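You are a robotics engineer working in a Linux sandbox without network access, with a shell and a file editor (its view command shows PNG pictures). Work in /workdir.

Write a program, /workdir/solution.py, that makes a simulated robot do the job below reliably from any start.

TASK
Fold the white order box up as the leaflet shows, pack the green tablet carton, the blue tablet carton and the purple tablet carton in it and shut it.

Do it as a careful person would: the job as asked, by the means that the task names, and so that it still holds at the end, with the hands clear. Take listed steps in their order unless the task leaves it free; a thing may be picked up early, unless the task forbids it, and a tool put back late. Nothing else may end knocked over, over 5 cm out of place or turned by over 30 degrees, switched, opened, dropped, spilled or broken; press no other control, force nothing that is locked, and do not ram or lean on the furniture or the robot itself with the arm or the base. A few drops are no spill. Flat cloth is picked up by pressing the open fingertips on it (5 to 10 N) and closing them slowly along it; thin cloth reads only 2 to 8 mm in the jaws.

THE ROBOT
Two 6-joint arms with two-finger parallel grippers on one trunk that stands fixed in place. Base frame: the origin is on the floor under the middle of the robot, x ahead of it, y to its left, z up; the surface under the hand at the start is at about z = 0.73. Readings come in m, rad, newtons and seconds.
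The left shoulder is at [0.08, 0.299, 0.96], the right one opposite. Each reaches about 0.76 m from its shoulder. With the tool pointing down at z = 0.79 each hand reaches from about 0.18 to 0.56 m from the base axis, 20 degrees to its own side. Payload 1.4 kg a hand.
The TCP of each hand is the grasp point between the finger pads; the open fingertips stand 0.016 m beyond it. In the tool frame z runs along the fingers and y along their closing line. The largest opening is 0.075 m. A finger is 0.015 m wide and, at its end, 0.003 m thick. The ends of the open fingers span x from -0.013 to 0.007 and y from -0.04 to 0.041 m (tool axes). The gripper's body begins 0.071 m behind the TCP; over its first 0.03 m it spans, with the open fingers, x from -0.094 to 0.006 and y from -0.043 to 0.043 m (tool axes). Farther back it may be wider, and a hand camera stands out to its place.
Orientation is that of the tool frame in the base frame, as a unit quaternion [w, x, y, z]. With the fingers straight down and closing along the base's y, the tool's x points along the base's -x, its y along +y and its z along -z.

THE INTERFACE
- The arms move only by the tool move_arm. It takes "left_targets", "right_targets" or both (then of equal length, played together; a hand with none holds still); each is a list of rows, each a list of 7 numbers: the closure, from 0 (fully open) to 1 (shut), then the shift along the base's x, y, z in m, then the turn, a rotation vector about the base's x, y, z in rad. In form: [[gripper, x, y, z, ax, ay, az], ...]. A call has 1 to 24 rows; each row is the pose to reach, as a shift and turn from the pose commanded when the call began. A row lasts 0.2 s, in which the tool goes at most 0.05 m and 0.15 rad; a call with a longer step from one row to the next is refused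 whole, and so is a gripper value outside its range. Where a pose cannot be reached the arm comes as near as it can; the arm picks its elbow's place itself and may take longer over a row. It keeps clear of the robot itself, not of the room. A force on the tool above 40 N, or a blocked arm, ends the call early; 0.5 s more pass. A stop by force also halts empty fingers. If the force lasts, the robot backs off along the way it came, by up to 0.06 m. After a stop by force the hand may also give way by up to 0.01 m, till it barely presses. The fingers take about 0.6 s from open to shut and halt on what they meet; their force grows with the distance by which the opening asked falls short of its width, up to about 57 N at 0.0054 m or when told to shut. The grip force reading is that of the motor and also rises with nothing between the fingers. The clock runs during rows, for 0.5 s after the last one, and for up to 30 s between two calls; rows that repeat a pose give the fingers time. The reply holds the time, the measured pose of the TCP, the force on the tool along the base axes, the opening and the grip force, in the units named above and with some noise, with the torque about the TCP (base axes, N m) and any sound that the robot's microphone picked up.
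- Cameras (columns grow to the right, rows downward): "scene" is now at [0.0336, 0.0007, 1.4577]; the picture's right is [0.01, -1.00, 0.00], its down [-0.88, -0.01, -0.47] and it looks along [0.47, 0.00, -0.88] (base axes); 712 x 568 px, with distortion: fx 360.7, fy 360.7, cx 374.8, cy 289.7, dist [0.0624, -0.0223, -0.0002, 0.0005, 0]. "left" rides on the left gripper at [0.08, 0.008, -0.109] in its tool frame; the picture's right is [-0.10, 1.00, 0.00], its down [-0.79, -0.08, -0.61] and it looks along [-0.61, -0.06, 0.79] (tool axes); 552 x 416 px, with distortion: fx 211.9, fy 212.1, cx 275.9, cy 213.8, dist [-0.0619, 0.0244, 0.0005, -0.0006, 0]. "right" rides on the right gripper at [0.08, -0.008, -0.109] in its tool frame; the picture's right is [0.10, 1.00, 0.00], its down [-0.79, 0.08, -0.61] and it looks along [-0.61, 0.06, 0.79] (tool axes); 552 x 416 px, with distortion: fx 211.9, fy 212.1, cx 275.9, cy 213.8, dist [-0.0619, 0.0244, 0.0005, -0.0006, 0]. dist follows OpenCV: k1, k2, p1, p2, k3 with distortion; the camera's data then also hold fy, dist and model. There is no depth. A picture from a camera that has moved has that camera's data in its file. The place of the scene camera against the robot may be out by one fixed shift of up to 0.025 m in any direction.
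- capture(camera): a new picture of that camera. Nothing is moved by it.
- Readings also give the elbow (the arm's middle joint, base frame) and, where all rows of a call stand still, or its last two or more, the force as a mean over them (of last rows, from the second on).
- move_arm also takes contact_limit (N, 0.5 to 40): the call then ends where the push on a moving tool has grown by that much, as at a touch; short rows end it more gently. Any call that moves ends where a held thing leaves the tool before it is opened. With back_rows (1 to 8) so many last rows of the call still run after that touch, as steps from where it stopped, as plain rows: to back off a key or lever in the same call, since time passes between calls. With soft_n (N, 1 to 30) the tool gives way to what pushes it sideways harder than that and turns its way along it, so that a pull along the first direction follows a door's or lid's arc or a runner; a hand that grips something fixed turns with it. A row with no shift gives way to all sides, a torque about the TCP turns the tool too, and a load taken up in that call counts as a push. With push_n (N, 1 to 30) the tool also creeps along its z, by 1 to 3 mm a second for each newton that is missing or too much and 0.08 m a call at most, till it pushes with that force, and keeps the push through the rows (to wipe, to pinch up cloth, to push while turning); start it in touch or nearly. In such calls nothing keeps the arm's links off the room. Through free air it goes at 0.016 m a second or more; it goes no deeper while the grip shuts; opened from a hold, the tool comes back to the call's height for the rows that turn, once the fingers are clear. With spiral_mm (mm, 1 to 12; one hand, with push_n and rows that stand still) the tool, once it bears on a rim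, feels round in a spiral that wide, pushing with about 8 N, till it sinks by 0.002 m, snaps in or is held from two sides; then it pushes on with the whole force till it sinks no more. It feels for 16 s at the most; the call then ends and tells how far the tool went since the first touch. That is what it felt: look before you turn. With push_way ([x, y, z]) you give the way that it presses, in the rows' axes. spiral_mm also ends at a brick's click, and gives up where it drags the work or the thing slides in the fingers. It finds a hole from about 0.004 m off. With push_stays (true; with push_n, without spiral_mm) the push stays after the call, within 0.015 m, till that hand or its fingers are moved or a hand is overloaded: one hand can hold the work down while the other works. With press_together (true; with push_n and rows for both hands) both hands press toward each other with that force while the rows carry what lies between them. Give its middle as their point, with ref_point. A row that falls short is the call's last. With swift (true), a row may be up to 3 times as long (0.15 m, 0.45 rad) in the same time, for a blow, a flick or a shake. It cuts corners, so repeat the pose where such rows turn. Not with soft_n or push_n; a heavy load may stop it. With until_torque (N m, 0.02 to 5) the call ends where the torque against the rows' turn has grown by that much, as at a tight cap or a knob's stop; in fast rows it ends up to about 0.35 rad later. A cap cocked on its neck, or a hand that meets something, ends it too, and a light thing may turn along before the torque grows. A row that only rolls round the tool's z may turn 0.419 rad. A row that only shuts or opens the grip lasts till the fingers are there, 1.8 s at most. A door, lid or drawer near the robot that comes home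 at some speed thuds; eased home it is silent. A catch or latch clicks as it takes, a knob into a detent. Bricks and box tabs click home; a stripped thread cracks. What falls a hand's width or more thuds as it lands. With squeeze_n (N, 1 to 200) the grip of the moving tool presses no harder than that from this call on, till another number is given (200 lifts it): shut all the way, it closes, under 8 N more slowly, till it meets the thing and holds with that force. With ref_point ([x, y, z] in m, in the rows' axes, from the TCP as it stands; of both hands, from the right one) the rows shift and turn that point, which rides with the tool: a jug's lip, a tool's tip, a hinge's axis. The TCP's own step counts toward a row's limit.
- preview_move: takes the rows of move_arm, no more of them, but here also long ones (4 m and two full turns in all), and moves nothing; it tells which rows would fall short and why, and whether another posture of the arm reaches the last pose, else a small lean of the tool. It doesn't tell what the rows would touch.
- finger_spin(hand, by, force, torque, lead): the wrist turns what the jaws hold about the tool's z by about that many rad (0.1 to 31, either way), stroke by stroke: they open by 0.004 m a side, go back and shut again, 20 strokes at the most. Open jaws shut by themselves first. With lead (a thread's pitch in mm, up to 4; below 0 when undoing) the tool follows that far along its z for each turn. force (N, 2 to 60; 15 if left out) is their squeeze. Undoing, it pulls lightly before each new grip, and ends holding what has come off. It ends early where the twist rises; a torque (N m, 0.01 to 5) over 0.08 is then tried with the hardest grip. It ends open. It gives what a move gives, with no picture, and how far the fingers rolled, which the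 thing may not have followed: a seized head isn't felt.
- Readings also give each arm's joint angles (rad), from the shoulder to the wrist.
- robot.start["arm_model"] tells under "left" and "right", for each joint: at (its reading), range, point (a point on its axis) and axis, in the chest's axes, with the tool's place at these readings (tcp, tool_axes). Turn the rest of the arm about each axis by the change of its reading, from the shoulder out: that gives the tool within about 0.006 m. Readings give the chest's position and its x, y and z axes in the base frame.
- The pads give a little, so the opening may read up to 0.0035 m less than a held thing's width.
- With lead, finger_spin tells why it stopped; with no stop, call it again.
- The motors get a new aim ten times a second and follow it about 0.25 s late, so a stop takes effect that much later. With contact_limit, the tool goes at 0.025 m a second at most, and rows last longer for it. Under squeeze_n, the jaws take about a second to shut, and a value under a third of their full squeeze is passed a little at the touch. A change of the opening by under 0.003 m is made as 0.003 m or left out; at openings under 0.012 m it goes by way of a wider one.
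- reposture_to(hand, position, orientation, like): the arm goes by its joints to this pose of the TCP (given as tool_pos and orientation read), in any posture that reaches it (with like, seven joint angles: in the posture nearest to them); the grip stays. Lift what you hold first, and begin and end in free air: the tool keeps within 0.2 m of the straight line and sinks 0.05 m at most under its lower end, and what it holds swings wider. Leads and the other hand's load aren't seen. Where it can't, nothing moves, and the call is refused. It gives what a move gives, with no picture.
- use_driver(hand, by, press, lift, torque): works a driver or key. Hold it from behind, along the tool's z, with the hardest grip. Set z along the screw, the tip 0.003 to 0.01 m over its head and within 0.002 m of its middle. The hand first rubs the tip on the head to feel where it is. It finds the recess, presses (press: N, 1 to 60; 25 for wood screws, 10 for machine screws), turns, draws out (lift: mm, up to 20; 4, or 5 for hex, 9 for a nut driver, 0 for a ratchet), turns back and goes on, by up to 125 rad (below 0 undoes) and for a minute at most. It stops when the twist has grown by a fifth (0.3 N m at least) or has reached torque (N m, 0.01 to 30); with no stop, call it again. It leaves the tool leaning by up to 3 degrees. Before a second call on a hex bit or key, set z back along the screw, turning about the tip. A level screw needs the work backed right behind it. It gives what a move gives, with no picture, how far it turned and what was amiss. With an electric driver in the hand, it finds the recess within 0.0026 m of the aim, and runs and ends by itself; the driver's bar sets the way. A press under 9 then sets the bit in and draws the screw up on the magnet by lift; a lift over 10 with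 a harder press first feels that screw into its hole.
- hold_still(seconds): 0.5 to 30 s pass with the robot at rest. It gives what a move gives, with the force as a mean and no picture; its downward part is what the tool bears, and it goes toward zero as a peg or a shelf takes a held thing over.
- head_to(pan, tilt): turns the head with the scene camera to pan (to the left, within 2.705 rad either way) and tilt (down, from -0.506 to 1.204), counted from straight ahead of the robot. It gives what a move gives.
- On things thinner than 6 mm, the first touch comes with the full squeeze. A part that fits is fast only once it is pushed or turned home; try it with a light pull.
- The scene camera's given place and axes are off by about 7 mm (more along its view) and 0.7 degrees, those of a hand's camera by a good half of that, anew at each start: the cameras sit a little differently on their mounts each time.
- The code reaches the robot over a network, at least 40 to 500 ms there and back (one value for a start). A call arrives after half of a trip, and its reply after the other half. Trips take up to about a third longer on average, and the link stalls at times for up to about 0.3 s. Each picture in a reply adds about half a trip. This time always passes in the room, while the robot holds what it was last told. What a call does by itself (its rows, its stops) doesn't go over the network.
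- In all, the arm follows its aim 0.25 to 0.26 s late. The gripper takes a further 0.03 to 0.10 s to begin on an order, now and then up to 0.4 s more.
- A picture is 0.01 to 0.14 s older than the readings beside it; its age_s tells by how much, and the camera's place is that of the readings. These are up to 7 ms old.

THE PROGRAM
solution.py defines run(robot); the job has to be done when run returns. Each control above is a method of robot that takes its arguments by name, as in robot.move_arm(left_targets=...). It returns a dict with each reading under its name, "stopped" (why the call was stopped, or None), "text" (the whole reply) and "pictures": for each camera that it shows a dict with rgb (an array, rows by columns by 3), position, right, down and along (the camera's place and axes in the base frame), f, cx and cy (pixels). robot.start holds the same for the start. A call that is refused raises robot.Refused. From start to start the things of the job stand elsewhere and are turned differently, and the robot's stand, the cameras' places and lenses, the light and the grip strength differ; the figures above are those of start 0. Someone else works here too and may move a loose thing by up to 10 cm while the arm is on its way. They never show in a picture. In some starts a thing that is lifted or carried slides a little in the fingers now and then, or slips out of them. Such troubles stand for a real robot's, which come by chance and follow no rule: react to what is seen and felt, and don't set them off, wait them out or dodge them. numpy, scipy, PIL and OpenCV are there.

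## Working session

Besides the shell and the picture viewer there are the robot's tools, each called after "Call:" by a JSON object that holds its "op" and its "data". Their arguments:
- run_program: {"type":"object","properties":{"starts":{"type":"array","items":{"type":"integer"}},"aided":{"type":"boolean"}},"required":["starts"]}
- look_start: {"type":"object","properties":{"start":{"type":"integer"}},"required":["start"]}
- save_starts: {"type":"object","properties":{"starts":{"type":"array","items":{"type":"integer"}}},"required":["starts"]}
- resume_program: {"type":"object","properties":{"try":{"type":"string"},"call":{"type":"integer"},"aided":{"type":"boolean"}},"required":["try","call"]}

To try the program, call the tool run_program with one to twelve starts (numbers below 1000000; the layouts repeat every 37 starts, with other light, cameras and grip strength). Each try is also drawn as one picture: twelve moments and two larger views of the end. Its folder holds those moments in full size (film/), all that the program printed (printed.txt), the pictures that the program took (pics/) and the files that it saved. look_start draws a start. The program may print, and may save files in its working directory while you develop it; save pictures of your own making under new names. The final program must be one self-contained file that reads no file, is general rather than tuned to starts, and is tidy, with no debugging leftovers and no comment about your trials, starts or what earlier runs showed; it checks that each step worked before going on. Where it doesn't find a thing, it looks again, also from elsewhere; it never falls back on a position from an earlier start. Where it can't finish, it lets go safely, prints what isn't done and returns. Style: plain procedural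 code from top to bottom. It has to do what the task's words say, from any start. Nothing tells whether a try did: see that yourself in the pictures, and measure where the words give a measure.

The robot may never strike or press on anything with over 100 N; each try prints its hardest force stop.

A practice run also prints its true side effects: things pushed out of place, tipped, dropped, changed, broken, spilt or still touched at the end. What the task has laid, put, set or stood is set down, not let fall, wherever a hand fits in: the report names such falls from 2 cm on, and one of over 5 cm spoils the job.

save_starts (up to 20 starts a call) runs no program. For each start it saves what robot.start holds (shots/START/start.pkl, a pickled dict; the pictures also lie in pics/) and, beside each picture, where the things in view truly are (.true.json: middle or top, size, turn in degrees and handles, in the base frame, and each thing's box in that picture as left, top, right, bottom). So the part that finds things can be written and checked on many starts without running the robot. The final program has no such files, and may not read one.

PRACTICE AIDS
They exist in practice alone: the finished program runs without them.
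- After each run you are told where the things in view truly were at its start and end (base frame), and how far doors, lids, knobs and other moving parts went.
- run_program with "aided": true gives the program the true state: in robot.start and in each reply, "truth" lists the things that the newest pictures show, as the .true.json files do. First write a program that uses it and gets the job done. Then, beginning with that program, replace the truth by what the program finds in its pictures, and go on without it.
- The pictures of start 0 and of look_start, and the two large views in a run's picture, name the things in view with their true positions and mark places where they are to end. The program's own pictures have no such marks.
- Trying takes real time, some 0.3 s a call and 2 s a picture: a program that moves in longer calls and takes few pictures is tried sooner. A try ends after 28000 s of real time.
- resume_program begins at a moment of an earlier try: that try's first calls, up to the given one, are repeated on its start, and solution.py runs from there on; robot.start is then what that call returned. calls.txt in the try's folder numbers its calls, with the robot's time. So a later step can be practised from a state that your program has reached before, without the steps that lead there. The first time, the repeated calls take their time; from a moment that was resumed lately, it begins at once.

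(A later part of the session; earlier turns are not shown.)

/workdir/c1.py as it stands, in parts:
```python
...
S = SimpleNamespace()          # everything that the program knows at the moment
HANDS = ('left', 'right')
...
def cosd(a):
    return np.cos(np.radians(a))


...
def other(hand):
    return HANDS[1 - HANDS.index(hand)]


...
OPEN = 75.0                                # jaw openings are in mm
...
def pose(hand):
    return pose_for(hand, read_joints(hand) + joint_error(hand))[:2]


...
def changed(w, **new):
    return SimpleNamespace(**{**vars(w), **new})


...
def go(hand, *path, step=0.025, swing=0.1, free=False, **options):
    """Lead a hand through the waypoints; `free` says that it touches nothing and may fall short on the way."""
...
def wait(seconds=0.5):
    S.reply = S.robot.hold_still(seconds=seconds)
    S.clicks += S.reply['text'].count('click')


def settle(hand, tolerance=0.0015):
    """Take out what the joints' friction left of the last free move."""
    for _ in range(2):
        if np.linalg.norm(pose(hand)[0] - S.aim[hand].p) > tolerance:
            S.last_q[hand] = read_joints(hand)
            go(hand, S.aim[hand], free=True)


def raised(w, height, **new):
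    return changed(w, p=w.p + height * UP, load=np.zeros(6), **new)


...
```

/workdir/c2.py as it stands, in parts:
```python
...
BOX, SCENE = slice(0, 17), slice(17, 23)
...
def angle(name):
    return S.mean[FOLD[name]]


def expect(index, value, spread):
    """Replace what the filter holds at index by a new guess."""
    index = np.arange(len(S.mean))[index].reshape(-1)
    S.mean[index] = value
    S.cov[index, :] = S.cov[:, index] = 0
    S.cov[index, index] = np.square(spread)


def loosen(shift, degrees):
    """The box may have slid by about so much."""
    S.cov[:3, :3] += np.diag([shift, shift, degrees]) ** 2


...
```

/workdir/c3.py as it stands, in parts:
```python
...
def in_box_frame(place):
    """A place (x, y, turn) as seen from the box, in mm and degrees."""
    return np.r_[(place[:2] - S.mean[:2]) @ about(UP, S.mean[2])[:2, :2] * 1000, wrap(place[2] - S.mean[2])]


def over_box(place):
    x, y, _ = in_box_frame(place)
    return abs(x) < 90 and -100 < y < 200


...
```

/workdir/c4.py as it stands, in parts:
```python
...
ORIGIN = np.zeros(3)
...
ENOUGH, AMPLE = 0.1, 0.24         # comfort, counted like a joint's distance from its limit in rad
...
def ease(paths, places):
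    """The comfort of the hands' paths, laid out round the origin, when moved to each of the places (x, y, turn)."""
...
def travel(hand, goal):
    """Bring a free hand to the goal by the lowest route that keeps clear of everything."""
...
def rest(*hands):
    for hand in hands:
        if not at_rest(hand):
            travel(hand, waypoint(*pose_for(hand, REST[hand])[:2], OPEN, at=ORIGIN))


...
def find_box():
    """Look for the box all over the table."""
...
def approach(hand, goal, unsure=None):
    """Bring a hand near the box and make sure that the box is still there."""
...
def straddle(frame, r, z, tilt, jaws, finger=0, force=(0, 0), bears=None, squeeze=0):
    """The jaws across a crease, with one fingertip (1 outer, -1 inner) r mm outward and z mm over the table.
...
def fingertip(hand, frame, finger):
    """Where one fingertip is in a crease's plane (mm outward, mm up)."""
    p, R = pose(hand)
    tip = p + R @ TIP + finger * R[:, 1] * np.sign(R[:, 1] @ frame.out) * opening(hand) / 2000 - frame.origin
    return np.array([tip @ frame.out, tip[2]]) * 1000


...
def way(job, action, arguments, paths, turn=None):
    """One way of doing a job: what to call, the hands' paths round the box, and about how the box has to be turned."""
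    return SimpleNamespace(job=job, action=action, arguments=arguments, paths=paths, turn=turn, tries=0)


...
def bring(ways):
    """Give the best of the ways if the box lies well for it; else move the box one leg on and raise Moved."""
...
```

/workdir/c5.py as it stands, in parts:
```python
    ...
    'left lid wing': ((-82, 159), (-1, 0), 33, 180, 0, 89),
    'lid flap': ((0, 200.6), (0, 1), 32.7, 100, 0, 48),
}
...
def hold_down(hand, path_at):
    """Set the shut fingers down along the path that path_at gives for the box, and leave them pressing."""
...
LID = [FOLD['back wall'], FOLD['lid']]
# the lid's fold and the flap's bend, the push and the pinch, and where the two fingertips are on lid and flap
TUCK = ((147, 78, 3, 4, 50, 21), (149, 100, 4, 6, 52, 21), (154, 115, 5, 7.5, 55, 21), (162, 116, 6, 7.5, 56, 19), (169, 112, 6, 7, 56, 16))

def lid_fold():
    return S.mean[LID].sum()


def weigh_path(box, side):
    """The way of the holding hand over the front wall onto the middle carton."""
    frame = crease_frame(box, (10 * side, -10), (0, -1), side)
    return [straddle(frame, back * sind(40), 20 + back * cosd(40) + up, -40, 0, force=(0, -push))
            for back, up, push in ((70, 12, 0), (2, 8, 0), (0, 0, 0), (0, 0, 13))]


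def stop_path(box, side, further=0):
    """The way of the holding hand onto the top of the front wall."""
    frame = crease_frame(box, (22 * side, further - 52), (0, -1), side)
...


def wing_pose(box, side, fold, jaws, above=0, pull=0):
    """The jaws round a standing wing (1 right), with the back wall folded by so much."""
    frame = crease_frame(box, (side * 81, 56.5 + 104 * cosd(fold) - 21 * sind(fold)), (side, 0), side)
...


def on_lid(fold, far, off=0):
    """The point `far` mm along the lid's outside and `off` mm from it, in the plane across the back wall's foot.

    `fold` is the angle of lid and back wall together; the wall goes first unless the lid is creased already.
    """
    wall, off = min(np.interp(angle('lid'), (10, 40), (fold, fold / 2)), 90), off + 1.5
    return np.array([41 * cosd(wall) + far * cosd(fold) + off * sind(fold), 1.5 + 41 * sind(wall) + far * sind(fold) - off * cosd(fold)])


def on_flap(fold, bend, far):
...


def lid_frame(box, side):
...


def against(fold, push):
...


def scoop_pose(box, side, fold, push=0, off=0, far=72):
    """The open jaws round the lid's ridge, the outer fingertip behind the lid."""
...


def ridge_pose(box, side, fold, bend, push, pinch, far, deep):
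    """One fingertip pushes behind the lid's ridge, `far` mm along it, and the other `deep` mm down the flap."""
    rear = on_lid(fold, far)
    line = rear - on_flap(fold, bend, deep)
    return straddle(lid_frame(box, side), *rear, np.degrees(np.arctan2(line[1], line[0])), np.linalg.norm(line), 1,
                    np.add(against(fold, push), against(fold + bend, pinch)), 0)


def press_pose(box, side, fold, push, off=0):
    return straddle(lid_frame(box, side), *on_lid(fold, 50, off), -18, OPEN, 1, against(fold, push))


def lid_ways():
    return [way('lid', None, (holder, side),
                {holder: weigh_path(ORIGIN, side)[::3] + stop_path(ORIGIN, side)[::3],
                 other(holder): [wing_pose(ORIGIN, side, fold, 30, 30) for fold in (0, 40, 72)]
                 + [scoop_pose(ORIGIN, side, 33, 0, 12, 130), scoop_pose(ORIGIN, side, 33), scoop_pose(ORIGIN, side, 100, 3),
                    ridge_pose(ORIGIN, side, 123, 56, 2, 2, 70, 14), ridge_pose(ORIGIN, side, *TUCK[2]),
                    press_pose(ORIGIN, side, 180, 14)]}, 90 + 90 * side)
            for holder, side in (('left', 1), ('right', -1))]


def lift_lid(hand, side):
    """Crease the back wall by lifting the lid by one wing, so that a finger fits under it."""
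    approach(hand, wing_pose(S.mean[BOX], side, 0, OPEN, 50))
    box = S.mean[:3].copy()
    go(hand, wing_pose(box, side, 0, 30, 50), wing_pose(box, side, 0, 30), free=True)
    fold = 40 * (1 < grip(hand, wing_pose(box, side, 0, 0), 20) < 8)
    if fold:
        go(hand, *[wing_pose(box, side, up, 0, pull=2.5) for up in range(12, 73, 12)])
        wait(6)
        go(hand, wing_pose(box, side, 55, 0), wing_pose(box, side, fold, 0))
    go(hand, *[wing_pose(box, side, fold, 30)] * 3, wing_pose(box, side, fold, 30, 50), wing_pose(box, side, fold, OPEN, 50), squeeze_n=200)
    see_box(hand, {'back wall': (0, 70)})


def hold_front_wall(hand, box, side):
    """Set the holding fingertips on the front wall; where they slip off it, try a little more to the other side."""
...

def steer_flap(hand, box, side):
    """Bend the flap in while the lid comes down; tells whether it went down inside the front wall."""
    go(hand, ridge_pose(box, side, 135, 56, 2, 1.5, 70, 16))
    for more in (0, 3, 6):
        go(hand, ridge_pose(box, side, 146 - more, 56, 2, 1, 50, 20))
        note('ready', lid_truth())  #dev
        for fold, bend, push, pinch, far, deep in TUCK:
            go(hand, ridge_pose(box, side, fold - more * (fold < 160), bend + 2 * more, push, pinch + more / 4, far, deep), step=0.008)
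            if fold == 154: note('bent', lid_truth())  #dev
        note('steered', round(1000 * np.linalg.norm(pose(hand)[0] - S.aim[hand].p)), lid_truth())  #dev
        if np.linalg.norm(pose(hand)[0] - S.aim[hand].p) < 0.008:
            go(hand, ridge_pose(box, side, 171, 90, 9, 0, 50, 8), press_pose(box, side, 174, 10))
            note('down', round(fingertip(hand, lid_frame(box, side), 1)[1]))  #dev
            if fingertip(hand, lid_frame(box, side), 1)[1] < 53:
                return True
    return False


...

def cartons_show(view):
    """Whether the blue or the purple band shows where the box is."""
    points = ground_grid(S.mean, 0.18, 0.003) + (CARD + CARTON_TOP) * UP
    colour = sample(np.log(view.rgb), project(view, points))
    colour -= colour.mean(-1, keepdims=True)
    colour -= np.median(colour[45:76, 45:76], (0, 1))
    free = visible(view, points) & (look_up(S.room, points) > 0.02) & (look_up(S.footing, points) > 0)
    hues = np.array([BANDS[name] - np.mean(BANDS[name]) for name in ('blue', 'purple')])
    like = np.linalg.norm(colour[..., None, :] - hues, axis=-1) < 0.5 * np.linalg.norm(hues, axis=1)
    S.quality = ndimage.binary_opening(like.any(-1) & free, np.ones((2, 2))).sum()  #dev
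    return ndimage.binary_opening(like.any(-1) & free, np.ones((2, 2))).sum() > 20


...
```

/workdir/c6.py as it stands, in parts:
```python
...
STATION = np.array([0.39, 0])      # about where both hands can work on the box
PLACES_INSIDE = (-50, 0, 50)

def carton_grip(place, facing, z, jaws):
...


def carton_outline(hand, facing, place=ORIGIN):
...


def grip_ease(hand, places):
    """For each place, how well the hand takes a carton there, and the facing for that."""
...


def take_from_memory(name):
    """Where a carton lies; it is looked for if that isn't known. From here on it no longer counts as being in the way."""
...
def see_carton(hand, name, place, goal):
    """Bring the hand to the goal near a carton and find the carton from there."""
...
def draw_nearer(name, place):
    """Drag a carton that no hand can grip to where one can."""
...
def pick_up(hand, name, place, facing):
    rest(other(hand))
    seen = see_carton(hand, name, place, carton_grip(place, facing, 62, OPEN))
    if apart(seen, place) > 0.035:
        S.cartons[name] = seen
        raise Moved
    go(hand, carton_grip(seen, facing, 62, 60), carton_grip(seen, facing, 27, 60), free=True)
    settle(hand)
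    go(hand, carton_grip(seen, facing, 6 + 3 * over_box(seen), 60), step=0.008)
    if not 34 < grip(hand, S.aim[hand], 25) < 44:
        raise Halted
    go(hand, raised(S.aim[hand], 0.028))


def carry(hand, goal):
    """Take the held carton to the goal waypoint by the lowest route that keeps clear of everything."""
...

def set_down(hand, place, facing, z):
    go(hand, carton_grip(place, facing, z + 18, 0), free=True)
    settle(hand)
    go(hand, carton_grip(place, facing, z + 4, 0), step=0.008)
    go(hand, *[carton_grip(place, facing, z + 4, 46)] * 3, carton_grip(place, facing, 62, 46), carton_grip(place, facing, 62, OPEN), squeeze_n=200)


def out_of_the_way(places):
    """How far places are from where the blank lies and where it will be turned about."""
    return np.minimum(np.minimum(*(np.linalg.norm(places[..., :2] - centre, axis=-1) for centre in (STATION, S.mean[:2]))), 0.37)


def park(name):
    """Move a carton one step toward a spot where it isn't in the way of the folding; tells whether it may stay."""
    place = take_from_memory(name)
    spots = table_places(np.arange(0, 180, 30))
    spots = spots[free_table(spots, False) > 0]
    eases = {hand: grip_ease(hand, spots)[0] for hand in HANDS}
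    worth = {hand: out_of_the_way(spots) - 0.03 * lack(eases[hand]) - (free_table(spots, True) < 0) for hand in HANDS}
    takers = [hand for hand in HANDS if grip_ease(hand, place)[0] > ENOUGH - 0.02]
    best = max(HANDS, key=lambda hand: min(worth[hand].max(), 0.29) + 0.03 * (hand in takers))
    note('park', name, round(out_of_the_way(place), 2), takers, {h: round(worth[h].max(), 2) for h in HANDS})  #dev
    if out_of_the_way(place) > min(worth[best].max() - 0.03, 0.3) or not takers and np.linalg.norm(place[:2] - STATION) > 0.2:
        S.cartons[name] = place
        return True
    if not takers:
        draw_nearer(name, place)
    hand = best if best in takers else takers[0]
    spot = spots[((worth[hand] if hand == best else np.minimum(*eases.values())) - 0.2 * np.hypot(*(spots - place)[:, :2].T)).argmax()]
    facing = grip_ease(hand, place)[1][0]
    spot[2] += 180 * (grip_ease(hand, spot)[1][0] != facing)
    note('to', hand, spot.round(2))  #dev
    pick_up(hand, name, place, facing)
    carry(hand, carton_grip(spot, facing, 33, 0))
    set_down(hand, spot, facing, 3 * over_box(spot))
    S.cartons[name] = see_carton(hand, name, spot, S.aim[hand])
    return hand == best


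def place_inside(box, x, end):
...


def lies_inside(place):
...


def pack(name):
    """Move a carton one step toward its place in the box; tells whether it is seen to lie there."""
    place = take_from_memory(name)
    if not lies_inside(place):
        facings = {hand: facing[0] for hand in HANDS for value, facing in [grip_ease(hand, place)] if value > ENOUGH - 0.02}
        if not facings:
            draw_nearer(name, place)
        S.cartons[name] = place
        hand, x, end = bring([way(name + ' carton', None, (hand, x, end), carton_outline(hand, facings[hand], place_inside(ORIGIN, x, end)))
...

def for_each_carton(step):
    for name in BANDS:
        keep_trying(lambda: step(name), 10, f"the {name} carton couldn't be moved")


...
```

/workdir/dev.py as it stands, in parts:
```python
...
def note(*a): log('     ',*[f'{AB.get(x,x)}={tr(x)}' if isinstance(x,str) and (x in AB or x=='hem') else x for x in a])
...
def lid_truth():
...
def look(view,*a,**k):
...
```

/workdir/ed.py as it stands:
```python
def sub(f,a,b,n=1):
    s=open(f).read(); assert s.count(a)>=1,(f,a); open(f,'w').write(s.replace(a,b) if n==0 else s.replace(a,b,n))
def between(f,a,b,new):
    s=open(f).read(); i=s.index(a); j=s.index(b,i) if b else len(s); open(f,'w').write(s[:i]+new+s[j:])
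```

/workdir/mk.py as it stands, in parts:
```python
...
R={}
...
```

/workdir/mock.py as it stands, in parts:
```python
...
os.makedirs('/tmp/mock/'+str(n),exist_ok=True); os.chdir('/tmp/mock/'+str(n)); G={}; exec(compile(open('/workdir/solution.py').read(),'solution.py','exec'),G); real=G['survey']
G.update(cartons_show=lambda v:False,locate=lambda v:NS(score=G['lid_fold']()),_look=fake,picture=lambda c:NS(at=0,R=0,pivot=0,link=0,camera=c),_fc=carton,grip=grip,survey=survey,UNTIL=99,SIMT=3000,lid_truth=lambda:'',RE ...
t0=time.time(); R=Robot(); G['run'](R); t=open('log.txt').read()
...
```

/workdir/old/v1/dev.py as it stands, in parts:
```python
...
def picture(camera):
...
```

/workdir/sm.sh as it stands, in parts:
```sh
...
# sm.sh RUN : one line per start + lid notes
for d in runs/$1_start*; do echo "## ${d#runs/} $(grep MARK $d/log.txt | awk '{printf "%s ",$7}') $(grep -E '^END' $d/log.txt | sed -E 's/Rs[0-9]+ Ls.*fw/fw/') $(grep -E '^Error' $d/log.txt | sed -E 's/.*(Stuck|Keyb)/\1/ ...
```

```bash
cd /workdir && mkdir -p old/v068 && cp c?.py dev.py old/v068/
python3 - <<'E'
from ed import *
sub('c5.py',"32.7, 100, 0, 48),","32.7, 111, 0, 54),")
between('c5.py',"# the lid's fold and the flap's bend","def lid_fold",'''# The lid's fold and the flap's bend, the push and the pinch, and where the two fingertips are on lid and flap:
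# bending the flap in while its edge is high over the front wall, the same with its edge on that wall, and going in.
BEND_HIGH = ((146, 62, 2, 1, 55, 25), (147, 80, 2, 4, 55, 26), (149, 100, 2.5, 6, 55, 25), (153, 113, 3.5, 7, 56, 23))
BEND_LOW = ((156, 50, 1, 0, 58, 22), (158, 62, 1, 1, 58, 28), (158, 82, 1, 5, 58, 28), (158, 102, 1, 7.5, 58, 26), (158, 116, 2, 8.5, 56, 24))
ENTER = ((161, 113, 5, 7, 56, 20), (168, 108, 6, 6, 56, 16))


''')
between('c5.py',"    `fold` is the angle of lid","    return np.array([41 * cosd(wall)",'''    `fold` is the angle of lid and back wall together; the wall goes first.
    """
    wall, off = min(fold - np.clip(angle('lid'), 0, 56), 90), off + 1.5
''')
between('c5.py',"def ridge_pose","def lid_ways",'''def ridge_pose(box, side, fold, bend, push, pinch, far, deep):
    """One fingertip pushes behind the lid's ridge, `far` mm along it, and the other `deep` mm down the flap."""
    rear = on_lid(fold, far)
    line = rear - on_flap(fold, bend, deep)
    rear[0] += np.interp(bend + fold, (210, 235), (0, 3.6))       # the back wall gives way a little
    return straddle(lid_frame(box, side), *rear, np.degrees(np.arctan2(line[1], line[0])), np.linalg.norm(line), 1,
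                    np.add(against(fold, push), against(fold + bend, pinch)), 0)


def press_pose(box, side, fold, push, off=0, far=50, tilt=-18, jaws=OPEN):
    return straddle(lid_frame(box, side), *on_lid(fold, far, off), tilt, jaws, 1, against(fold, push))


''')
sub('c5.py',"ridge_pose(ORIGIN, side, 123, 56, 2, 2, 70, 14), ridge_pose(ORIGIN, side, *TUCK[2]),","ridge_pose(ORIGIN, side, 123, 62, 2, 2, 70, 14), ridge_pose(ORIGIN, side, *BEND_HIGH[-1]),")
between('c5.py',"def steer_flap","def cartons_show",'''def swing_lid(holder, side):
    """Swing the lid over from where it lies, and bring the holding hand to the front wall."""
    worker = other(holder)
    weigh = hold_down(holder, lambda box: weigh_path(box, side))
    S.tried.add('lid')
    for _ in range(2):
        if lid_fold() < 22:
            lift_lid(worker, side)
    box, fold = S.mean[:3].copy(), lid_fold()
    if fold < 22:
        raise Halted
    S.sprung = (45, 15)
    travel(worker, scoop_pose(box, side, fold, 0, 12, 130))
    go(worker, scoop_pose(box, side, fold, 0, 10), free=True)
    go(worker, *[scoop_pose(box, side, up, 2 if up < 110 else 3) for up in range(50, 121, 10) if up > fold],
       *[ridge_pose(box, side, up, 62, 2, 2, 70, 14) for up in (122, 123)])
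    note('over', lid_truth())  #dev

    # With the ridge between the worker's fingers the box stays put while the holder moves on.
    go(holder, weigh[2])
    go(holder, raised(weigh[0], -0.007), stop_path(box, side)[0], free=True)
    stop = hold_front_wall(holder, box, side)
    go(worker, ridge_pose(box, side, 135, 62, 2, 1.5, 66, 18))
    return stop


def swing_lid_again(holder, side):
    """A lid that has sprung open folds too soon and sets its wings on the ears, so it is pushed close to its hinge."""
    worker = other(holder)
    rest(worker)
    approach(holder, changed(stop_path(S.mean[BOX], side)[0], jaws=OPEN))
    S.tried.add('lid')
    box, fold = S.mean[:3].copy(), min(lid_fold(), 140)
    go(holder, *[stop_path(box, side)[0]] * 2, free=True)
    stop = hold_front_wall(holder, box, side)
    travel(worker, press_pose(box, side, fold, 0, 45, 60, -45, 0))
    go(worker, press_pose(box, side, fold, 0, 12, 10, -45, 0), free=True)
    go(worker, *[press_pose(box, side, up, 4, 0, 10, -45, 0) for up in np.linspace(fold, 148, 5)], step=0.008)
    note('hinge', lid_truth())  #dev
    go(worker, press_pose(box, side, 148, 3, 0, 20, -42, 70), press_pose(box, side, 148, 2, 0, 55, -35, 70), step=0.008)
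    return stop


def steer_flap(hand, box, side):
    """Bend the flap in while the lid comes down; tells whether it went down inside the front wall."""
    for steps in (BEND_HIGH, BEND_LOW, BEND_LOW):
        for step in steps + ENTER:
            go(hand, ridge_pose(box, side, *step), step=0.008)
            if step in (steps[0], steps[-1]): note('ready' if step == steps[0] else 'bent', lid_truth())  #dev
        note('steered', fingertip(hand, lid_frame(box, side), -1).round(), lid_truth())  #dev
        if fingertip(hand, lid_frame(box, side), -1)[1] < 54:
            go(hand, ridge_pose(box, side, 171, 90, 9, 0, 50, 8), press_pose(box, side, 174, 10))
            note('down', round(fingertip(hand, lid_frame(box, side), 1)[1]))  #dev
            if fingertip(hand, lid_frame(box, side), 1)[1] < 50:
                return True
    return False


def tuck_lid(holder, side):
    """Swing the lid over, steer its flap into the box and press it home."""
    worker = other(holder)
    stop = (swing_lid_again if S.sprung[1] > 20 else swing_lid)(holder, side)
    box = S.mean[:3].copy()
    S.sprung = np.maximum(S.sprung, (52, 40))
    if steer_flap(worker, box, side):
        S.sprung = (55, 56)
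        go(holder, stop[2], stop[0])
        go(worker, press_pose(box, side, 180, 14))
        wait(8)
        note('pressed', lid_truth())  #dev
        go(worker, press_pose(box, side, 180, 0), press_pose(box, side, 180, 0, 70))
    else:
        expect(LID, S.sprung, 8)
        go(worker, ridge_pose(box, side, 135, 62, 2, 0, 70, 16), scoop_pose(box, side, 115, 2),
           *[scoop_pose(box, side, lid_fold(), 0, 15, far) for far in (72, 130)])
        go(holder, stop[2], stop[0])


''')
# cartons
sub('c6.py',"PLACES_INSIDE = (-50, 0, 50)","PLACES_INSIDE = (0, -49, 49)")
between('c6.py',"    go(hand, carton_grip(seen, facing, 62, 60)","    if not 34 < grip",'''    jaws = 50 if over_box(seen) else 60
    go(hand, carton_grip(seen, facing, 62, jaws), carton_grip(seen, facing, 30, jaws), free=True)
    settle(hand)
    go(hand, carton_grip(seen, facing, 6 + 3 * over_box(seen), jaws), step=0.008)
''')
between('c6.py',"def set_down","def out_of_the_way",'''def lower(hand, place, facing, z):
    """Lower the held carton onto what lies z mm over the table; tells whether it got there."""
    go(hand, carton_grip(place, facing, z + 32, 0), free=True)
    settle(hand)
    go(hand, carton_grip(place, facing, z + 4, 0), step=0.008)
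    note('lowered', round(1000 * (pose(hand)[0][2] - S.aim[hand].p[2])))  #dev
    return pose(hand)[0][2] - S.aim[hand].p[2] < 0.008


def release(hand):
    here = changed(S.aim[hand], jaws=45)
    go(hand, here, here, here, raised(here, 0.055), raised(here, 0.055, jaws=OPEN), squeeze_n=200)


def set_down(hand, place, facing):
    carry(hand, carton_grip(place, facing, 35, 0))
    lower(hand, place, facing, 3 * over_box(place))
    release(hand)


''')
sub('c6.py',"""    carry(hand, carton_grip(spot, facing, 33, 0))
    set_down(hand, spot, facing, 3 * over_box(spot))
""","""    set_down(hand, spot, facing)
""")
between('c6.py',"def pack(name)","def for_each_carton",'''def put_inside(hand, facing, x, end):
    """Lay the held carton in its place in the box; tells whether that could be done."""
    carry(hand, carton_grip(place_inside(S.mean[BOX], x, end), facing, 62, 0))
    for last in (False, False, False, True):
        settle(hand, 0.005)
        seen, place = look(picture(hand)), place_inside(S.mean[BOX], x, end)
        if not seen or ease(carton_outline(hand, facing), place)[0] < 0.05:
            return False
        over = carton_grip(place, facing, 62, 0)
        near = np.linalg.norm((over.p - pose(hand)[0])[:2]) < 0.015
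        go(hand, raised(S.aim[hand], 0.005), over, free=True)
        if (near or last) and (lower(hand, place, facing, 3) or last):
            release(hand)
            return True
        go(hand, over)
        loosen(0.005, 2)


def pack(name):
    """Move a carton one step toward its place in the box; tells whether it is seen to lie there."""
    place = take_from_memory(name)
    if not lies_inside(place):
        facings = {hand: facing[0] for hand in HANDS for value, facing in [grip_ease(hand, place)] if value > ENOUGH - 0.02}
        if not facings:
            draw_nearer(name, place)
        if not over_box(place):
            S.cartons[name] = place
        # The middle one goes in first: put in later, it would push its neighbours under the lid's wings.
        free = [x for x in PLACES_INSIDE if x not in S.packed][:2 if 0 in S.packed else 1]
        hand, x, end = bring([way(name + ' carton', None, (hand, x, end), carton_outline(hand, facings[hand], place_inside(ORIGIN, x, end)))
                              for hand in facings for x in free for end in (1, -1)]).arguments
        S.cartons.pop(name, None)
        pick_up(hand, name, place, facings[hand])
        if not put_inside(hand, facings[hand], x, end):
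            set_down(hand, place, facings[hand])
            find_box()
            return False
        look(picture(hand))
        place = see_carton(hand, name, place_inside(S.mean[BOX], x, end), S.aim[hand])
    if not lies_inside(place):
        S.cartons[name] = place
        return False
    S.packed.add(min(PLACES_INSIDE, key=lambda x: abs(x - in_box_frame(place)[0])))
    return True


''')
sub('sm.sh',"over|ready","over|hinge|ready")
E
python3 mk.py 8 1800 && for n in 39 45 46; do python3 mock.py 058_start$n -1 2>&1 | cut -c1-600; done
```

```text
058_start39 ok 0 warn 10 legs 395 calls 889 s cpu 11

058_start45 ok 0 warn 8 legs 366 calls 825 s cpu 9

058_start46 ok 0 warn 7 legs 336 calls 762 s cpu 8
```

```bash
cd /workdir && sed -i 's/G.update(cartons_show=lambda v:False,/OPN=[int(os.environ.get("OPEN",0))]\ndef shows(v): OPN[0]-=1; return OPN[0]>=0\nG.update(cartons_show=shows,/' mock.py && for n in 39 45; do OPEN=1 python3 mock.py 058_start$n -1 MOCK,Error,RANGE,tight,hinge 2>&1 | cut -c1-600; done
```

```text
058_start39 ok 0 warn 10 legs 418 calls 949 s cpu 12
hinge
058_start45 ok 2 warn 10 legs 402 calls 913 s cpu 10
hinge|RANGE 401 left [-0.9 1.43 0.24 1.61 -0.1 -0.9 ]|MOCK out of range left [-0.9 1.43 0.24 1.61 -0.1 -0.9 ] ['shut_box', 'tuck_lid', 'steer_flap']
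```

```bash
cd /workdir && python3 - <<'E'
from ed import *
between('c5.py',"def lid_ways","def lift_lid",'''def has_sprung():
    return S.sprung[1] > 20


def lid_outline(holder, side):
    holding, working = stop_path(ORIGIN, side)[::3], [ridge_pose(ORIGIN, side, *step) for step in BEND_HIGH[::3] + ENTER[1:]]
    if has_sprung():
        working += [press_pose(ORIGIN, side, lid_fold(), 4, 10, 10, -45, 0)]
    else:
        holding += weigh_path(ORIGIN, side)[::3]
        working += [wing_pose(ORIGIN, side, fold, 30, 30) for fold in (0, 40, 72)]
        working += [scoop_pose(ORIGIN, side, *step) for step in ((33, 0, 12, 130), (33,), (100, 3))]
    return {holder: holding, other(holder): working + [press_pose(ORIGIN, side, 180, 14)]}


def lid_ways():
    return [way('lid', None, (holder, side), lid_outline(holder, side), 90 + 90 * side) for holder, side in (('left', 1), ('right', -1))]


''')
sub('c5.py',"(swing_lid_again if S.sprung[1] > 20 else swing_lid)","(swing_lid_again if has_sprung() else swing_lid)")
E
python3 mk.py 8 1800; for n in 39 45 46 47; do OPEN=1 python3 mock.py 058_start$n -1 MOCK,Error,RANGE,tight,hinge 2>&1 | cut -c1-600; done; grep -A30 "MARK 7" /tmp/mock/8/log.txt | cut -c1-100 | tr -s ' ' | tr '\n' '|'
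```

```text
058_start39 ok 0 warn 10 legs 418 calls 948 s cpu 11
hinge
058_start45 ok 0 warn 9 legs 398 calls 909 s cpu 9
hinge
058_start46 ok 0 warn 8 legs 366 calls 831 s cpu 9
hinge
058_start47 ok 0 warn 6 legs 379 calls 858 s cpu 8
hinge
== MARK 7 call 329 t 718 [ 0.38 -0.2 -345. ] | plan lid=0 47 [ 0.4 -0.04 -195. ] legs 1| leg right right side. 1 [ 0.4 -0.04 -195. ]| look 330 r q1.00 [ 0.383 -0.202 -345. ] | look 336 r q1.00 [ 0.403 -0.042 -195. ] | plan lid=0 26 [ 0.4 -0.04 -195. ] legs 0| way ('left', 1) [0.15]| look 340 l q1.00 [ 0.403 -0.042 -195. ] | look 344 r q1.00 [ 0.403 -0.042 -195. ] | look 350 r q1.00 [ 0.403 -0.042 -195. ] bw30| over | stop -1 46| ready | bent | steered [-97. 48.] | down 49| pressed | bands 1| look 373 s q1.00 [ 0.403 -0.042 -195. ] bw30| plan lid=0 19 [ 0.36 -0.04 -180. ] legs 1| leg right right side. 1 [ 0.36 -0.04 -180. ]| look 375 r q1.00 [ 0.403 -0.042 -195. ] | look 380 r q1.00 [ 0.363 -0.042 -180. ] | way ('left', 1) [0.23]| look 384 l q1.00 [ 0.363 -0.042 -180. ] | stop -1 46| hinge | ready | bent | steered [-97. 48.] | down 49|
```

```bash
cd /workdir && python3 - <<'E'
from ed import *
sub('c5.py',"press_pose(box, side, 174, 10))","press_pose(box, side, 177, 9))")
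sub('c5.py',"1)[1] < 50:","1)[1] < 47.5:")
sub('c5.py',"note('steered', fingertip(hand, lid_frame(box, side), -1).round(), lid_truth())","note('steered', (fingertip(hand, lid_frame(box, side), -1) + [56.5, 0]).round(), lid_truth())")
E
python3 mk.py 8 1800; python3 mock.py 058_start39 -1 MOCK,Error,RANGE,tight,down | cut -c1-300
```

```text
058_start39 ok 0 warn 10 legs 395 calls 889 s cpu 11
down 47
```

Call:
{"op": "run_program", "data": {"starts": [5,27,28,29,30,31,32,33,34,35,36,1], "aided": true}}

```text
start 5: the program ran to its end; ended at 1224 s after 685 calls; force stops 0; side effects: none; picture: runs/069_start5/film.png
truly, at the start (base frame, m): white order box middle [0.354, 0.06, 0.731], turned -82.0 degrees; green tablet carton middle [0.279, 0.286, 0.738], turned 71.0 degrees; white order box inside top [0.356, 0.06, 0.733], turned -82.0 degrees; blue tablet carton middle [0.449, 0.258, 0.738], turned 170.0 degrees; purple tablet carton middle [0.396, -0.168, 0.738], turned 154.0 degrees; white order box right front ear middle [0.292, -0.057, 0.731], turned to -0.0 degrees (shut 90.0, open 0.0); white order box wall top middle [0.254, 0.045, 0.731], turned to -0.0 degrees (shut 90.0, open 0.0); white order box inner wall middle [0.231, 0.042, 0.731], turned to 0.0 degrees (shut 90.0, open 0.0); white order box front wall middle [0.278, 0.049, 0.731], turned to -0.0 degrees (shut 90.0, open 0.0); white order box right side middle [0.37, -0.046, 0.731], turned to 0.0 degrees (shut 90.0, open 0.0); white order box left side middle [0.339, 0.166, 0.731], turned to 0.0 degrees (shut 90.0, open 0.0); white order box left front ear middle [0.261, 0.154, 0.731], turned to -0.0 degrees (shut 90.0, open 0.0); white order box right back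 ear middle [0.446, -0.035, 0.731], turned to 0.0 degrees (shut 90.0, open 0.0); white order box left back ear middle [0.415, 0.177, 0.731], turned to 0.0 degrees (shut 90.0, open 0.0); white order box back wall middle [0.431, 0.071, 0.731], turned to -0.0 degrees (shut 90.0, open 0.0); white order box left lid wing middle [0.49, 0.178, 0.731], turned to 0.0 degrees (shut 90.0, open 0.0)
truly, at the end (base frame, m): white order box middle [0.374, 0.08, 0.731], turned -1.0 degrees; green tablet carton middle [0.377, 0.087, 0.741], turned -92.0 degrees; white order box inside top [0.374, 0.082, 0.733], turned -1.0 degrees; blue tablet carton middle [0.427, 0.086, 0.741], turned 88.0 degrees; purple tablet carton middle [0.328, 0.089, 0.741], turned 89.0 degrees; grooved post middle [0.343, -0.486, 0.794], turned -90.0 degrees; grooved post middle [0.343, -0.43, 0.794], turned -90.0 degrees; grooved post middle [0.343, -0.374, 0.794], turned -90.0 degrees; peg board middle [0.343, -0.43, 0.744], turned -90.0 degrees; battery middle [0.453, -0.485, 0.755], turned -90.0 degrees; battery middle [0.453, -0.423, 0.755], turned -90.0 degrees
truly, parts that move: white order box right front ear turns from 90 (shut) to 0 (open) degrees: -0 at the start, -18.6 to 168.7 on the way, 89.5 at the end; white order box wall top turns from 90 (shut) to 0 (open) degrees: -0 at the start, -0 to 107.3 on the way, 86 at the end; white order box inner wall turns from 90 (shut) to 0 (open) degrees: 0 at the start, -2.6 to 109.8 on the way, 93.3 at the end; white order box front wall turns from 90 (shut) to 0 (open) degrees: -0 at the start, -0.1 to 90.6 on the way, 89.3 at the end; white order box right side turns from 90 (shut) to 0 (open) degrees: 0 at the start, 0 to 142.5 on the way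, 90 at the end; white order box left side turns from 90 (shut) to 0 (open) degrees: 0 at the start, 0 to 146.5 on the way, 89.8 at the end; white order box left front ear turns from 90 (shut) to 0 (open) degrees: -0 at the start, -28 to 172 on the way, 89.5 at the end; white order box right back ear turns from 90 (shut) to 0 (open) degrees: 0 at the start, -18.5 to 166.2 on the way, 84.9 at the end

start 27: the program ran to its end; ended at 1801 s after 1095 calls; force stops 0; side effects: none; picture: runs/069_start27/film.png
truly, at the start (base frame, m): white order box middle [0.487, -0.029, 0.731], turned -143.0 degrees; green tablet carton middle [0.365, 0.276, 0.738], turned 53.0 degrees; white order box inside top [0.488, -0.03, 0.733], turned -143.0 degrees; blue tablet carton middle [0.5, 0.249, 0.738], turned 116.0 degrees; purple tablet carton middle [0.399, -0.289, 0.738], turned 19.0 degrees; white order box right front ear middle [0.354, -0.03, 0.731], turned to -0.0 degrees (shut 90.0, open 0.0); white order box right side middle [0.401, -0.093, 0.731], turned to 0.0 degrees (shut 90.0, open 0.0); white order box inner wall middle [0.412, 0.071, 0.731], turned to 0.0 degrees (shut 90.0, open 0.0); white order box wall top middle [0.426, 0.052, 0.731], turned to -0.0 degrees (shut 90.0, open 0.0); white order box right back ear middle [0.448, -0.154, 0.731], turned to 0.0 degrees (shut 90.0, open 0.0); white order box front wall middle [0.44, 0.033, 0.731], turned to -0.0 degrees (shut 90.0, open 0.0); white order box left front ear middle [0.525, 0.099, 0.731], turned to -0.0 degrees (shut 90.0, open 0.0); white order box back wall middle [0.534, -0.09, 0.731], turned to -0.0 degrees (shut 90.0, open 0.0); white order box right lid wing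 middle [0.501, -0.208, 0.731], turned to 0.0 degrees (shut 90.0, open 0.0); white order box left side middle [0.572, 0.036, 0.731], turned to 0.0 degrees (shut 90.0, open 0.0); white order box lid middle [0.577, -0.148, 0.731], turned to -0.0 degrees (shut 90.0, open 0.0)
truly, at the end (base frame, m): white order box middle [0.382, 0.067, 0.731], turned -11.0 degrees; green tablet carton middle [0.356, 0.061, 0.741], turned 79.0 degrees; white order box inside top [0.382, 0.069, 0.733], turned -11.0 degrees; blue tablet carton middle [0.316, 0.069, 0.741], turned 79.0 degrees; purple tablet carton middle [0.406, 0.054, 0.741], turned 90.0 degrees; grooved post middle [0.493, -0.486, 0.794], turned -90.0 degrees; grooved post middle [0.493, -0.43, 0.794], turned -90.0 degrees; grooved post middle [0.493, -0.374, 0.794], turned -90.0 degrees
truly, parts that move: white order box right front ear turns from 90 (shut) to 0 (open) degrees: -0 at the start, -27.4 to 172 on the way, 89.5 at the end; white order box right side turns from 90 (shut) to 0 (open) degrees: 0 at the start, 0 to 145.7 on the way, 89.8 at the end; white order box inner wall turns from 90 (shut) to 0 (open) degrees: 0 at the start, -2.7 to 109.6 on the way, 85.8 at the end; white order box wall top turns from 90 (shut) to 0 (open) degrees: -0 at the start, -0 to 101.2 on the way, 93.1 at the end; white order box right back ear turns from 90 (shut) to 0 (open) degrees: 0 at the start, -27.4 to 172 on the way, 89.2 at the end; white order box front wall turns from 90 (shut) to 0 (open) degrees: -0 at the start, -0.2 to 90.7 on the way, 89.3 at the end; white order box left front ear turns from 90 (shut) to 0 (open) degrees: -0 at the start, -16.8 to 172 on the way, 89.5 at the end; white order box back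 wall turns from 90 (shut) to 0 (open) degrees: -0 at the start, -0.5 to 91.5 on the way, 51.4 at the end

start 28: the program ran to its end; ended at 1670 s after 979 calls; force stops 1, the hardest at 40 N; side effects: none; picture: runs/069_start28/film.png
truly, at the start (base frame, m): white order box middle [0.333, 0.003, 0.731], turned -106.0 degrees; green tablet carton middle [0.289, 0.258, 0.738], turned -4.0 degrees; white order box inside top [0.335, 0.003, 0.733], turned -106.0 degrees; blue tablet carton middle [0.597, 0.121, 0.738], turned -67.0 degrees; purple tablet carton middle [0.495, -0.277, 0.738], turned 40.0 degrees; white order box right side middle [0.303, -0.099, 0.731], turned to 0.0 degrees (shut 90.0, open 0.0); white order box right back ear middle [0.376, -0.121, 0.731], turned to 0.0 degrees (shut 90.0, open 0.0); white order box right front ear middle [0.227, -0.077, 0.731], turned to -0.0 degrees (shut 90.0, open 0.0); white order box back wall middle [0.407, -0.019, 0.731], turned to -0.0 degrees (shut 90.0, open 0.0); white order box left side middle [0.363, 0.106, 0.731], turned to 0.0 degrees (shut 90.0, open 0.0); white order box front wall middle [0.259, 0.025, 0.731], turned to -0.0 degrees (shut 90.0, open 0.0); white order box left front ear middle [0.288, 0.128, 0.731], turned to -0.0 degrees (shut 90.0, open 0.0); white order box right lid wing middle [0.451, -0.132, 0.731], turned to 0.0 degrees (shut 90.0, open 0.0); white order box left back ear middle [0.437, 0.084, 0.731], turned to 0.0 degrees (shut 90.0, open 0.0); white order box wall top middle [0.236, 0.032, 0.731], turned to -0.0 degrees (shut 90.0, open 0.0); white order box lid middle [0.476, -0.039, 0.731], turned to -0.0 degrees (shut 90.0, open 0.0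)
truly, at the end (base frame, m): white order box middle [0.378, 0.061, 0.731], turned -6.0 degrees; green tablet carton middle [0.377, 0.065, 0.741], turned 84.0 degrees; white order box inside top [0.378, 0.063, 0.733], turned -6.0 degrees; blue tablet carton middle [0.429, 0.059, 0.741], turned 84.0 degrees; purple tablet carton middle [0.328, 0.074, 0.741], turned -97.0 degrees; grooved post middle [0.393, -0.486, 0.794], turned -90.0 degrees; grooved post middle [0.393, -0.43, 0.794], turned -90.0 degrees; grooved post middle [0.393, -0.374, 0.794], turned -90.0 degrees; peg board middle [0.393, -0.43, 0.744], turned -90.0 degrees; battery middle [0.503, -0.485, 0.755], turned -90.0 degrees
truly, parts that move: white order box right side turns from 90 (shut) to 0 (open) degrees: 0 at the start, 0 to 145.6 on the way, 89.9 at the end; white order box right back ear turns from 90 (shut) to 0 (open) degrees: 0 at the start, -26.8 to 172 on the way, 88.5 at the end; white order box right front ear turns from 90 (shut) to 0 (open) degrees: -0 at the start, -26.9 to 172 on the way, 89.5 at the end; white order box back wall turns from 90 (shut) to 0 (open) degrees: -0 at the start, -0.8 to 90.8 on the way, 51 at the end; white order box left side turns from 90 (shut) to 0 (open) degrees: 0 at the start, 0 to 139.8 on the way, 89.1 at the end; white order box front wall turns from 90 (shut) to 0 (open) degrees: -0 at the start, -0.3 to 90.7 on the way, 89.2 at the end; white order box left front ear turns from 90 (shut) to 0 (open) degrees: -0 at the start, -11.5 to 171.6 on the way, 89.5 at the end; white order box right lid wing turns from 90 (shut) to 0 (open) degrees: 0 at the start, 0 to 172 on the way, 98.3 at the end

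start 29: the program ran to its end; ended at 1680 s after 1031 calls; force stops 0; side effects: none; picture: runs/069_start29/film.png
truly, at the start (base frame, m): white order box middle [0.473, -0.013, 0.731], turned -76.0 degrees; green tablet carton middle [0.594, 0.187, 0.738], turned 3.0 degrees; white order box inside top [0.475, -0.013, 0.733], turned -76.0 degrees; blue tablet carton middle [0.317, 0.159, 0.738], turned -148.0 degrees; purple tablet carton middle [0.375, -0.238, 0.738], turned -117.0 degrees; white order box left side middle [0.447, 0.091, 0.731], turned to 0.0 degrees (shut 90.0, open 0.0); white order box inner wall middle [0.352, -0.044, 0.731], turned to 0.0 degrees (shut 90.0, open 0.0); white order box left front ear middle [0.37, 0.071, 0.731], turned to -0.0 degrees (shut 90.0, open 0.0); white order box wall top middle [0.375, -0.038, 0.731], turned to 0.0 degrees (shut 90.0, open 0.0); white order box right front ear middle [0.423, -0.136, 0.731], turned to -0.0 degrees (shut 90.0, open 0.0); white order box front wall middle [0.398, -0.032, 0.731], turned to -0.0 degrees (shut 90.0, open 0.0); white order box left back ear middle [0.521, 0.109, 0.731], turned to 0.0 degrees (shut 90.0, open 0.0); white order box right side middle [0.499, -0.117, 0.731], turned to 0.0 degrees (shut 90.0, open 0.0); white order box left lid wing middle [0.596, 0.118, 0.731], turned to 0.0 degrees (shut 90.0, open 0.0); white order box back wall middle [0.548, 0.006, 0.731], turned to 0.0 degrees (shut 90.0, open 0.0); white order box right back ear middle [0.574, -0.098, 0.731], turned to 0.0 degrees (shut 90.0, open 0.0)
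truly, at the end (base frame, m): white order box middle [0.376, 0.066, 0.731], turned -2.0 degrees; green tablet carton middle [0.391, 0.085, 0.741], turned -93.0 degrees; white order box inside top [0.376, 0.068, 0.733], turned -2.0 degrees; blue tablet carton middle [0.433, 0.078, 0.741], turned 85.0 degrees; purple tablet carton middle [0.346, 0.082, 0.741], turned -89.0 degrees; grooved post middle [0.443, -0.53, 0.794], turned -90.0 degrees; grooved post middle [0.443, -0.474, 0.794], turned -90.0 degrees; grooved post middle [0.443, -0.586, 0.794], turned -90.0 degrees; peg board middle [0.443, -0.53, 0.744], turned -90.0 degrees
truly, parts that move: white order box left side turns from 90 (shut) to 0 (open) degrees: 0 at the start, 0 to 140.3 on the way, 88.8 at the end; white order box inner wall turns from 90 (shut) to 0 (open) degrees: 0 at the start, -3 to 110.6 on the way, 95.6 at the end; white order box left front ear turns from 90 (shut) to 0 (open) degrees: -0 at the start, -12.6 to 170.8 on the way, 89.5 at the end; white order box wall top turns from 90 (shut) to 0 (open) degrees: 0 at the start, -0.1 to 103.6 on the way, 83.3 at the end; white order box right front ear turns from 90 (shut) to 0 (open) degrees: -0 at the start, -10.6 to 169.2 on the way, 89.5 at the end; white order box front wall turns from 90 (shut) to 0 (open) degrees: -0 at the start, -0.3 to 91.3 on the way, 89.3 at the end; white order box left back ear turns from 90 (shut) to 0 (open) degrees: 0 at the start, -12.6 to 162.4 on the way, 85.7 at the end; white order box right side turns from 90 (shut) to 0 (open) degrees: 0 at the start, 0 to 139.3 on the way, 90.1 at the end

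start 30: the program ran to its end; ended at 1801 s after 886 calls; force stops 2, the hardest at 40 N; side effects: none; picture: runs/069_start30/film.png
truly, at the start (base frame, m): white order box middle [0.401, 0.018, 0.731], turned -57.0 degrees; green tablet carton middle [0.299, 0.197, 0.738], turned 34.0 degrees; white order box inside top [0.402, 0.019, 0.733], turned -57.0 degrees; blue tablet carton middle [0.505, 0.242, 0.738], turned 2.0 degrees; purple tablet carton middle [0.294, -0.316, 0.738], turned 157.0 degrees; white order box left back ear middle [0.407, 0.149, 0.731], turned to 0.0 degrees (shut 90.0, open 0.0); white order box left side middle [0.342, 0.107, 0.731], turned to 0.0 degrees (shut 90.0, open 0.0); white order box left lid wing middle [0.475, 0.181, 0.731], turned to 0.0 degrees (shut 90.0, open 0.0); white order box inner wall middle [0.296, -0.05, 0.731], turned to 0.0 degrees (shut 90.0, open 0.0); white order box wall top middle [0.316, -0.038, 0.731], turned to -0.0 degrees (shut 90.0, open 0.0); white order box right front ear middle [0.393, -0.115, 0.731], turned to -0.0 degrees (shut 90.0, open 0.0); white order box front wall middle [0.336, -0.025, 0.731], turned to -0.0 degrees (shut 90.0, open 0.0); white order box back wall middle [0.465, 0.06, 0.731], turned to -0.0 degrees (shut 90.0, open 0.0); white order box left front ear middle [0.276, 0.064, 0.731], turned to -0.0 degrees (shut 90.0, open 0.0); white order box right side middle [0.459, -0.072, 0.731], turned to 0.0 degrees (shut 90.0, open 0.0); white order box lid middle [0.526, 0.099, 0.731], turned to -0.0 degrees (shut 90.0, open 0.0)
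truly, at the end (base frame, m): white order box middle [0.352, -0.02, 0.731], turned -177.0 degrees; green tablet carton middle [0.352, -0.01, 0.741], turned -88.0 degrees; white order box inside top [0.352, -0.022, 0.733], turned -177.0 degrees; blue tablet carton middle [0.299, -0.012, 0.741], turned -88.0 degrees; purple tablet carton middle [0.403, -0.007, 0.741], turned -87.0 degrees; white order box wall top middle [0.35, 0.033, 0.773], turned to 86.8 degrees (shut 90.0, open 0.0); white order box front wall middle [0.35, 0.037, 0.752], turned to 89.3 degrees (shut 90.0, open 0.0); white order box inner wall middle [0.35, 0.029, 0.753], turned to 92.2 degrees (shut 90.0, open 0.0); white order box right side middle [0.266, -0.024, 0.752], turned to 89.3 degrees (shut 90.0, open 0.0); white order box lid flap middle [0.354, -0.056, 0.861], turned to 74.9 degrees (shut 90.0, open 0.0); white order box right lid wing middle [0.273, -0.076, 0.811], turned to 90.2 degrees (shut 90.0, open 0.0); white order box left side middle [0.439, -0.016, 0.752], turned to 89.3 degrees (shut 90.0, open 0.0); white order box lid middle [0.355, -0.087, 0.813], turned to 55.8 degrees (shut 90.0, open 0.0); white order box right back ear middle [0.291, -0.077, 0.752], turned to 88.8 degrees (shut 90.0, open 0.0); white order box back wall middle [0.355, -0.09, 0.748], turned to 51.3 degrees (shut 90.0, open 0.0); white order box left lid wing middle [0.437, -0.069, 0.811], turned to 87.2 degrees (shut 90.0, open 0.0)
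truly, parts that move: white order box left back ear turns from 90 (shut) to 0 (open) degrees: 0 at the start, -27.3 to 163.3 on the way, 87.9 at the end; white order box left side turns from 90 (shut) to 0 (open) degrees: 0 at the start, 0 to 145.7 on the way, 89.3 at the end; white order box left lid wing turns from 90 (shut) to 0 (open) degrees: 0 at the start, 0 to 152.8 on the way, 87.2 at the end; white order box inner wall turns from 90 (shut) to 0 (open) degrees: 0 at the start, -2.9 to 109.9 on the way, 92.2 at the end; white order box wall top turns from 90 (shut) to 0 (open) degrees: -0 at the start, -0.1 to 99.8 on the way, 86.8 at the end; white order box right front ear turns from 90 (shut) to 0 (open) degrees: -0 at the start, -27.2 to 169.3 on the way, 89.5 at the end; white order box front wall turns from 90 (shut) to 0 (open) degrees: -0 at the start, -0.3 to 90.6 on the way, 89.3 at the end; white order box back wall turns from 90 (shut) to 0 (open) degrees: -0 at the start, -0.7 to 90.7 on the way, 51.3 at the end

start 31: the program ran to its end; ended at 1197 s after 723 calls; force stops 0; side effects: none; picture: runs/069_start31/film.png
truly, at the start (base frame, m): white order box middle [0.286, -0.076, 0.731], turned -86.0 degrees; green tablet carton middle [0.363, 0.108, 0.738], turned -167.0 degrees; white order box inside top [0.287, -0.076, 0.733], turned -86.0 degrees; blue tablet carton middle [0.498, 0.176, 0.738], turned 75.0 degrees; purple tablet carton middle [0.35, -0.298, 0.738], turned 155.0 degrees; white order box right side middle [0.294, -0.183, 0.731], turned to 0.0 degrees (shut 90.0, open 0.0); white order box left side middle [0.278, 0.031, 0.731], turned to 0.0 degrees (shut 90.0, open 0.0); white order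 box left front ear middle [0.199, 0.024, 0.731], turned to -0.0 degrees (shut 90.0, open 0.0); white order box right back ear middle [0.37, -0.177, 0.731], turned to 0.0 degrees (shut 90.0, open 0.0); white order box right front ear middle [0.215, -0.189, 0.731], turned to -0.0 degrees (shut 90.0, open 0.0); white order box back wall middle [0.363, -0.071, 0.731], turned to -0.0 degrees (shut 90.0, open 0.0); white order box left back ear middle [0.354, 0.036, 0.731], turned to 0.0 degrees (shut 90.0, open 0.0); white order box front wall middle [0.209, -0.082, 0.731], turned to -0.0 degrees (shut 90.0, open 0.0); white order box wall top middle [0.185, -0.084, 0.731], turned to -0.0 degrees (shut 90.0, open 0.0); white order box inner wall middle [0.161, -0.086, 0.731], turned to -0.0 degrees (shut 90.0, open 0.0); white order box right lid wing middle [0.444, -0.161, 0.731], turned to 0.0 degrees (shut 90.0, open 0.0)
truly, at the end (base frame, m): white order box middle [0.348, -0.082, 0.731], turned 178.0 degrees; green tablet carton middle [0.347, -0.083, 0.741], turned -94.0 degrees; white order box inside top [0.348, -0.083, 0.733], turned 178.0 degrees; blue tablet carton middle [0.297, -0.088, 0.741], turned -94.0 degrees; purple tablet carton middle [0.397, -0.086, 0.741], turned 87.0 degrees; grooved post middle [0.343, -0.53, 0.794], turned -90.0 degrees; grooved post middle [0.343, -0.474, 0.794], turned -90.0 degrees; grooved post middle [0.343, -0.586, 0.794], turned -90.0 degrees; peg board middle [0.343, -0.53, 0.744], turned -90.0 degrees; battery middle [0.453, -0.523, 0.755], turned -90.0 degrees; battery middle [0.453, -0.585, 0.755], turned -90.0 degrees
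truly, parts that move: white order box right side turns from 90 (shut) to 0 (open) degrees: 0 at the start, 0 to 144 on the way, 90.8 at the end; white order box left side turns from 90 (shut) to 0 (open) degrees: 0 at the start, 0 to 146.6 on the way, 89.8 at the end; white order box left front ear turns from 90 (shut) to 0 (open) degrees: -0 at the start, -28.3 to 143.2 on the way, 89.5 at the end; white order box right back ear turns from 90 (shut) to 0 (open) degrees: 0 at the start, -20.1 to 172 on the way, 89.3 at the end; white order box right front ear turns from 90 (shut) to 0 (open) degrees: -0 at the start, -20.1 to 171.3 on the way, 89.5 at the end; white order box back wall turns from 90 (shut) to 0 (open) degrees: -0 at the start, -1.1 to 90.7 on the way, 86.4 at the end; white order box left back ear turns from 90 (shut) to 0 (open) degrees: 0 at the start, -28.3 to 172 on the way, 89.3 at the end; white order box front wall turns from 90 (shut) to 0 (open) degrees: -0 at the start, -0.3 to 91.6 on the way, 89.3 at the end

start 32: the program ran to its end; ended at 1690 s after 948 calls; force stops 0; side effects: none; picture: runs/069_start32/film.png
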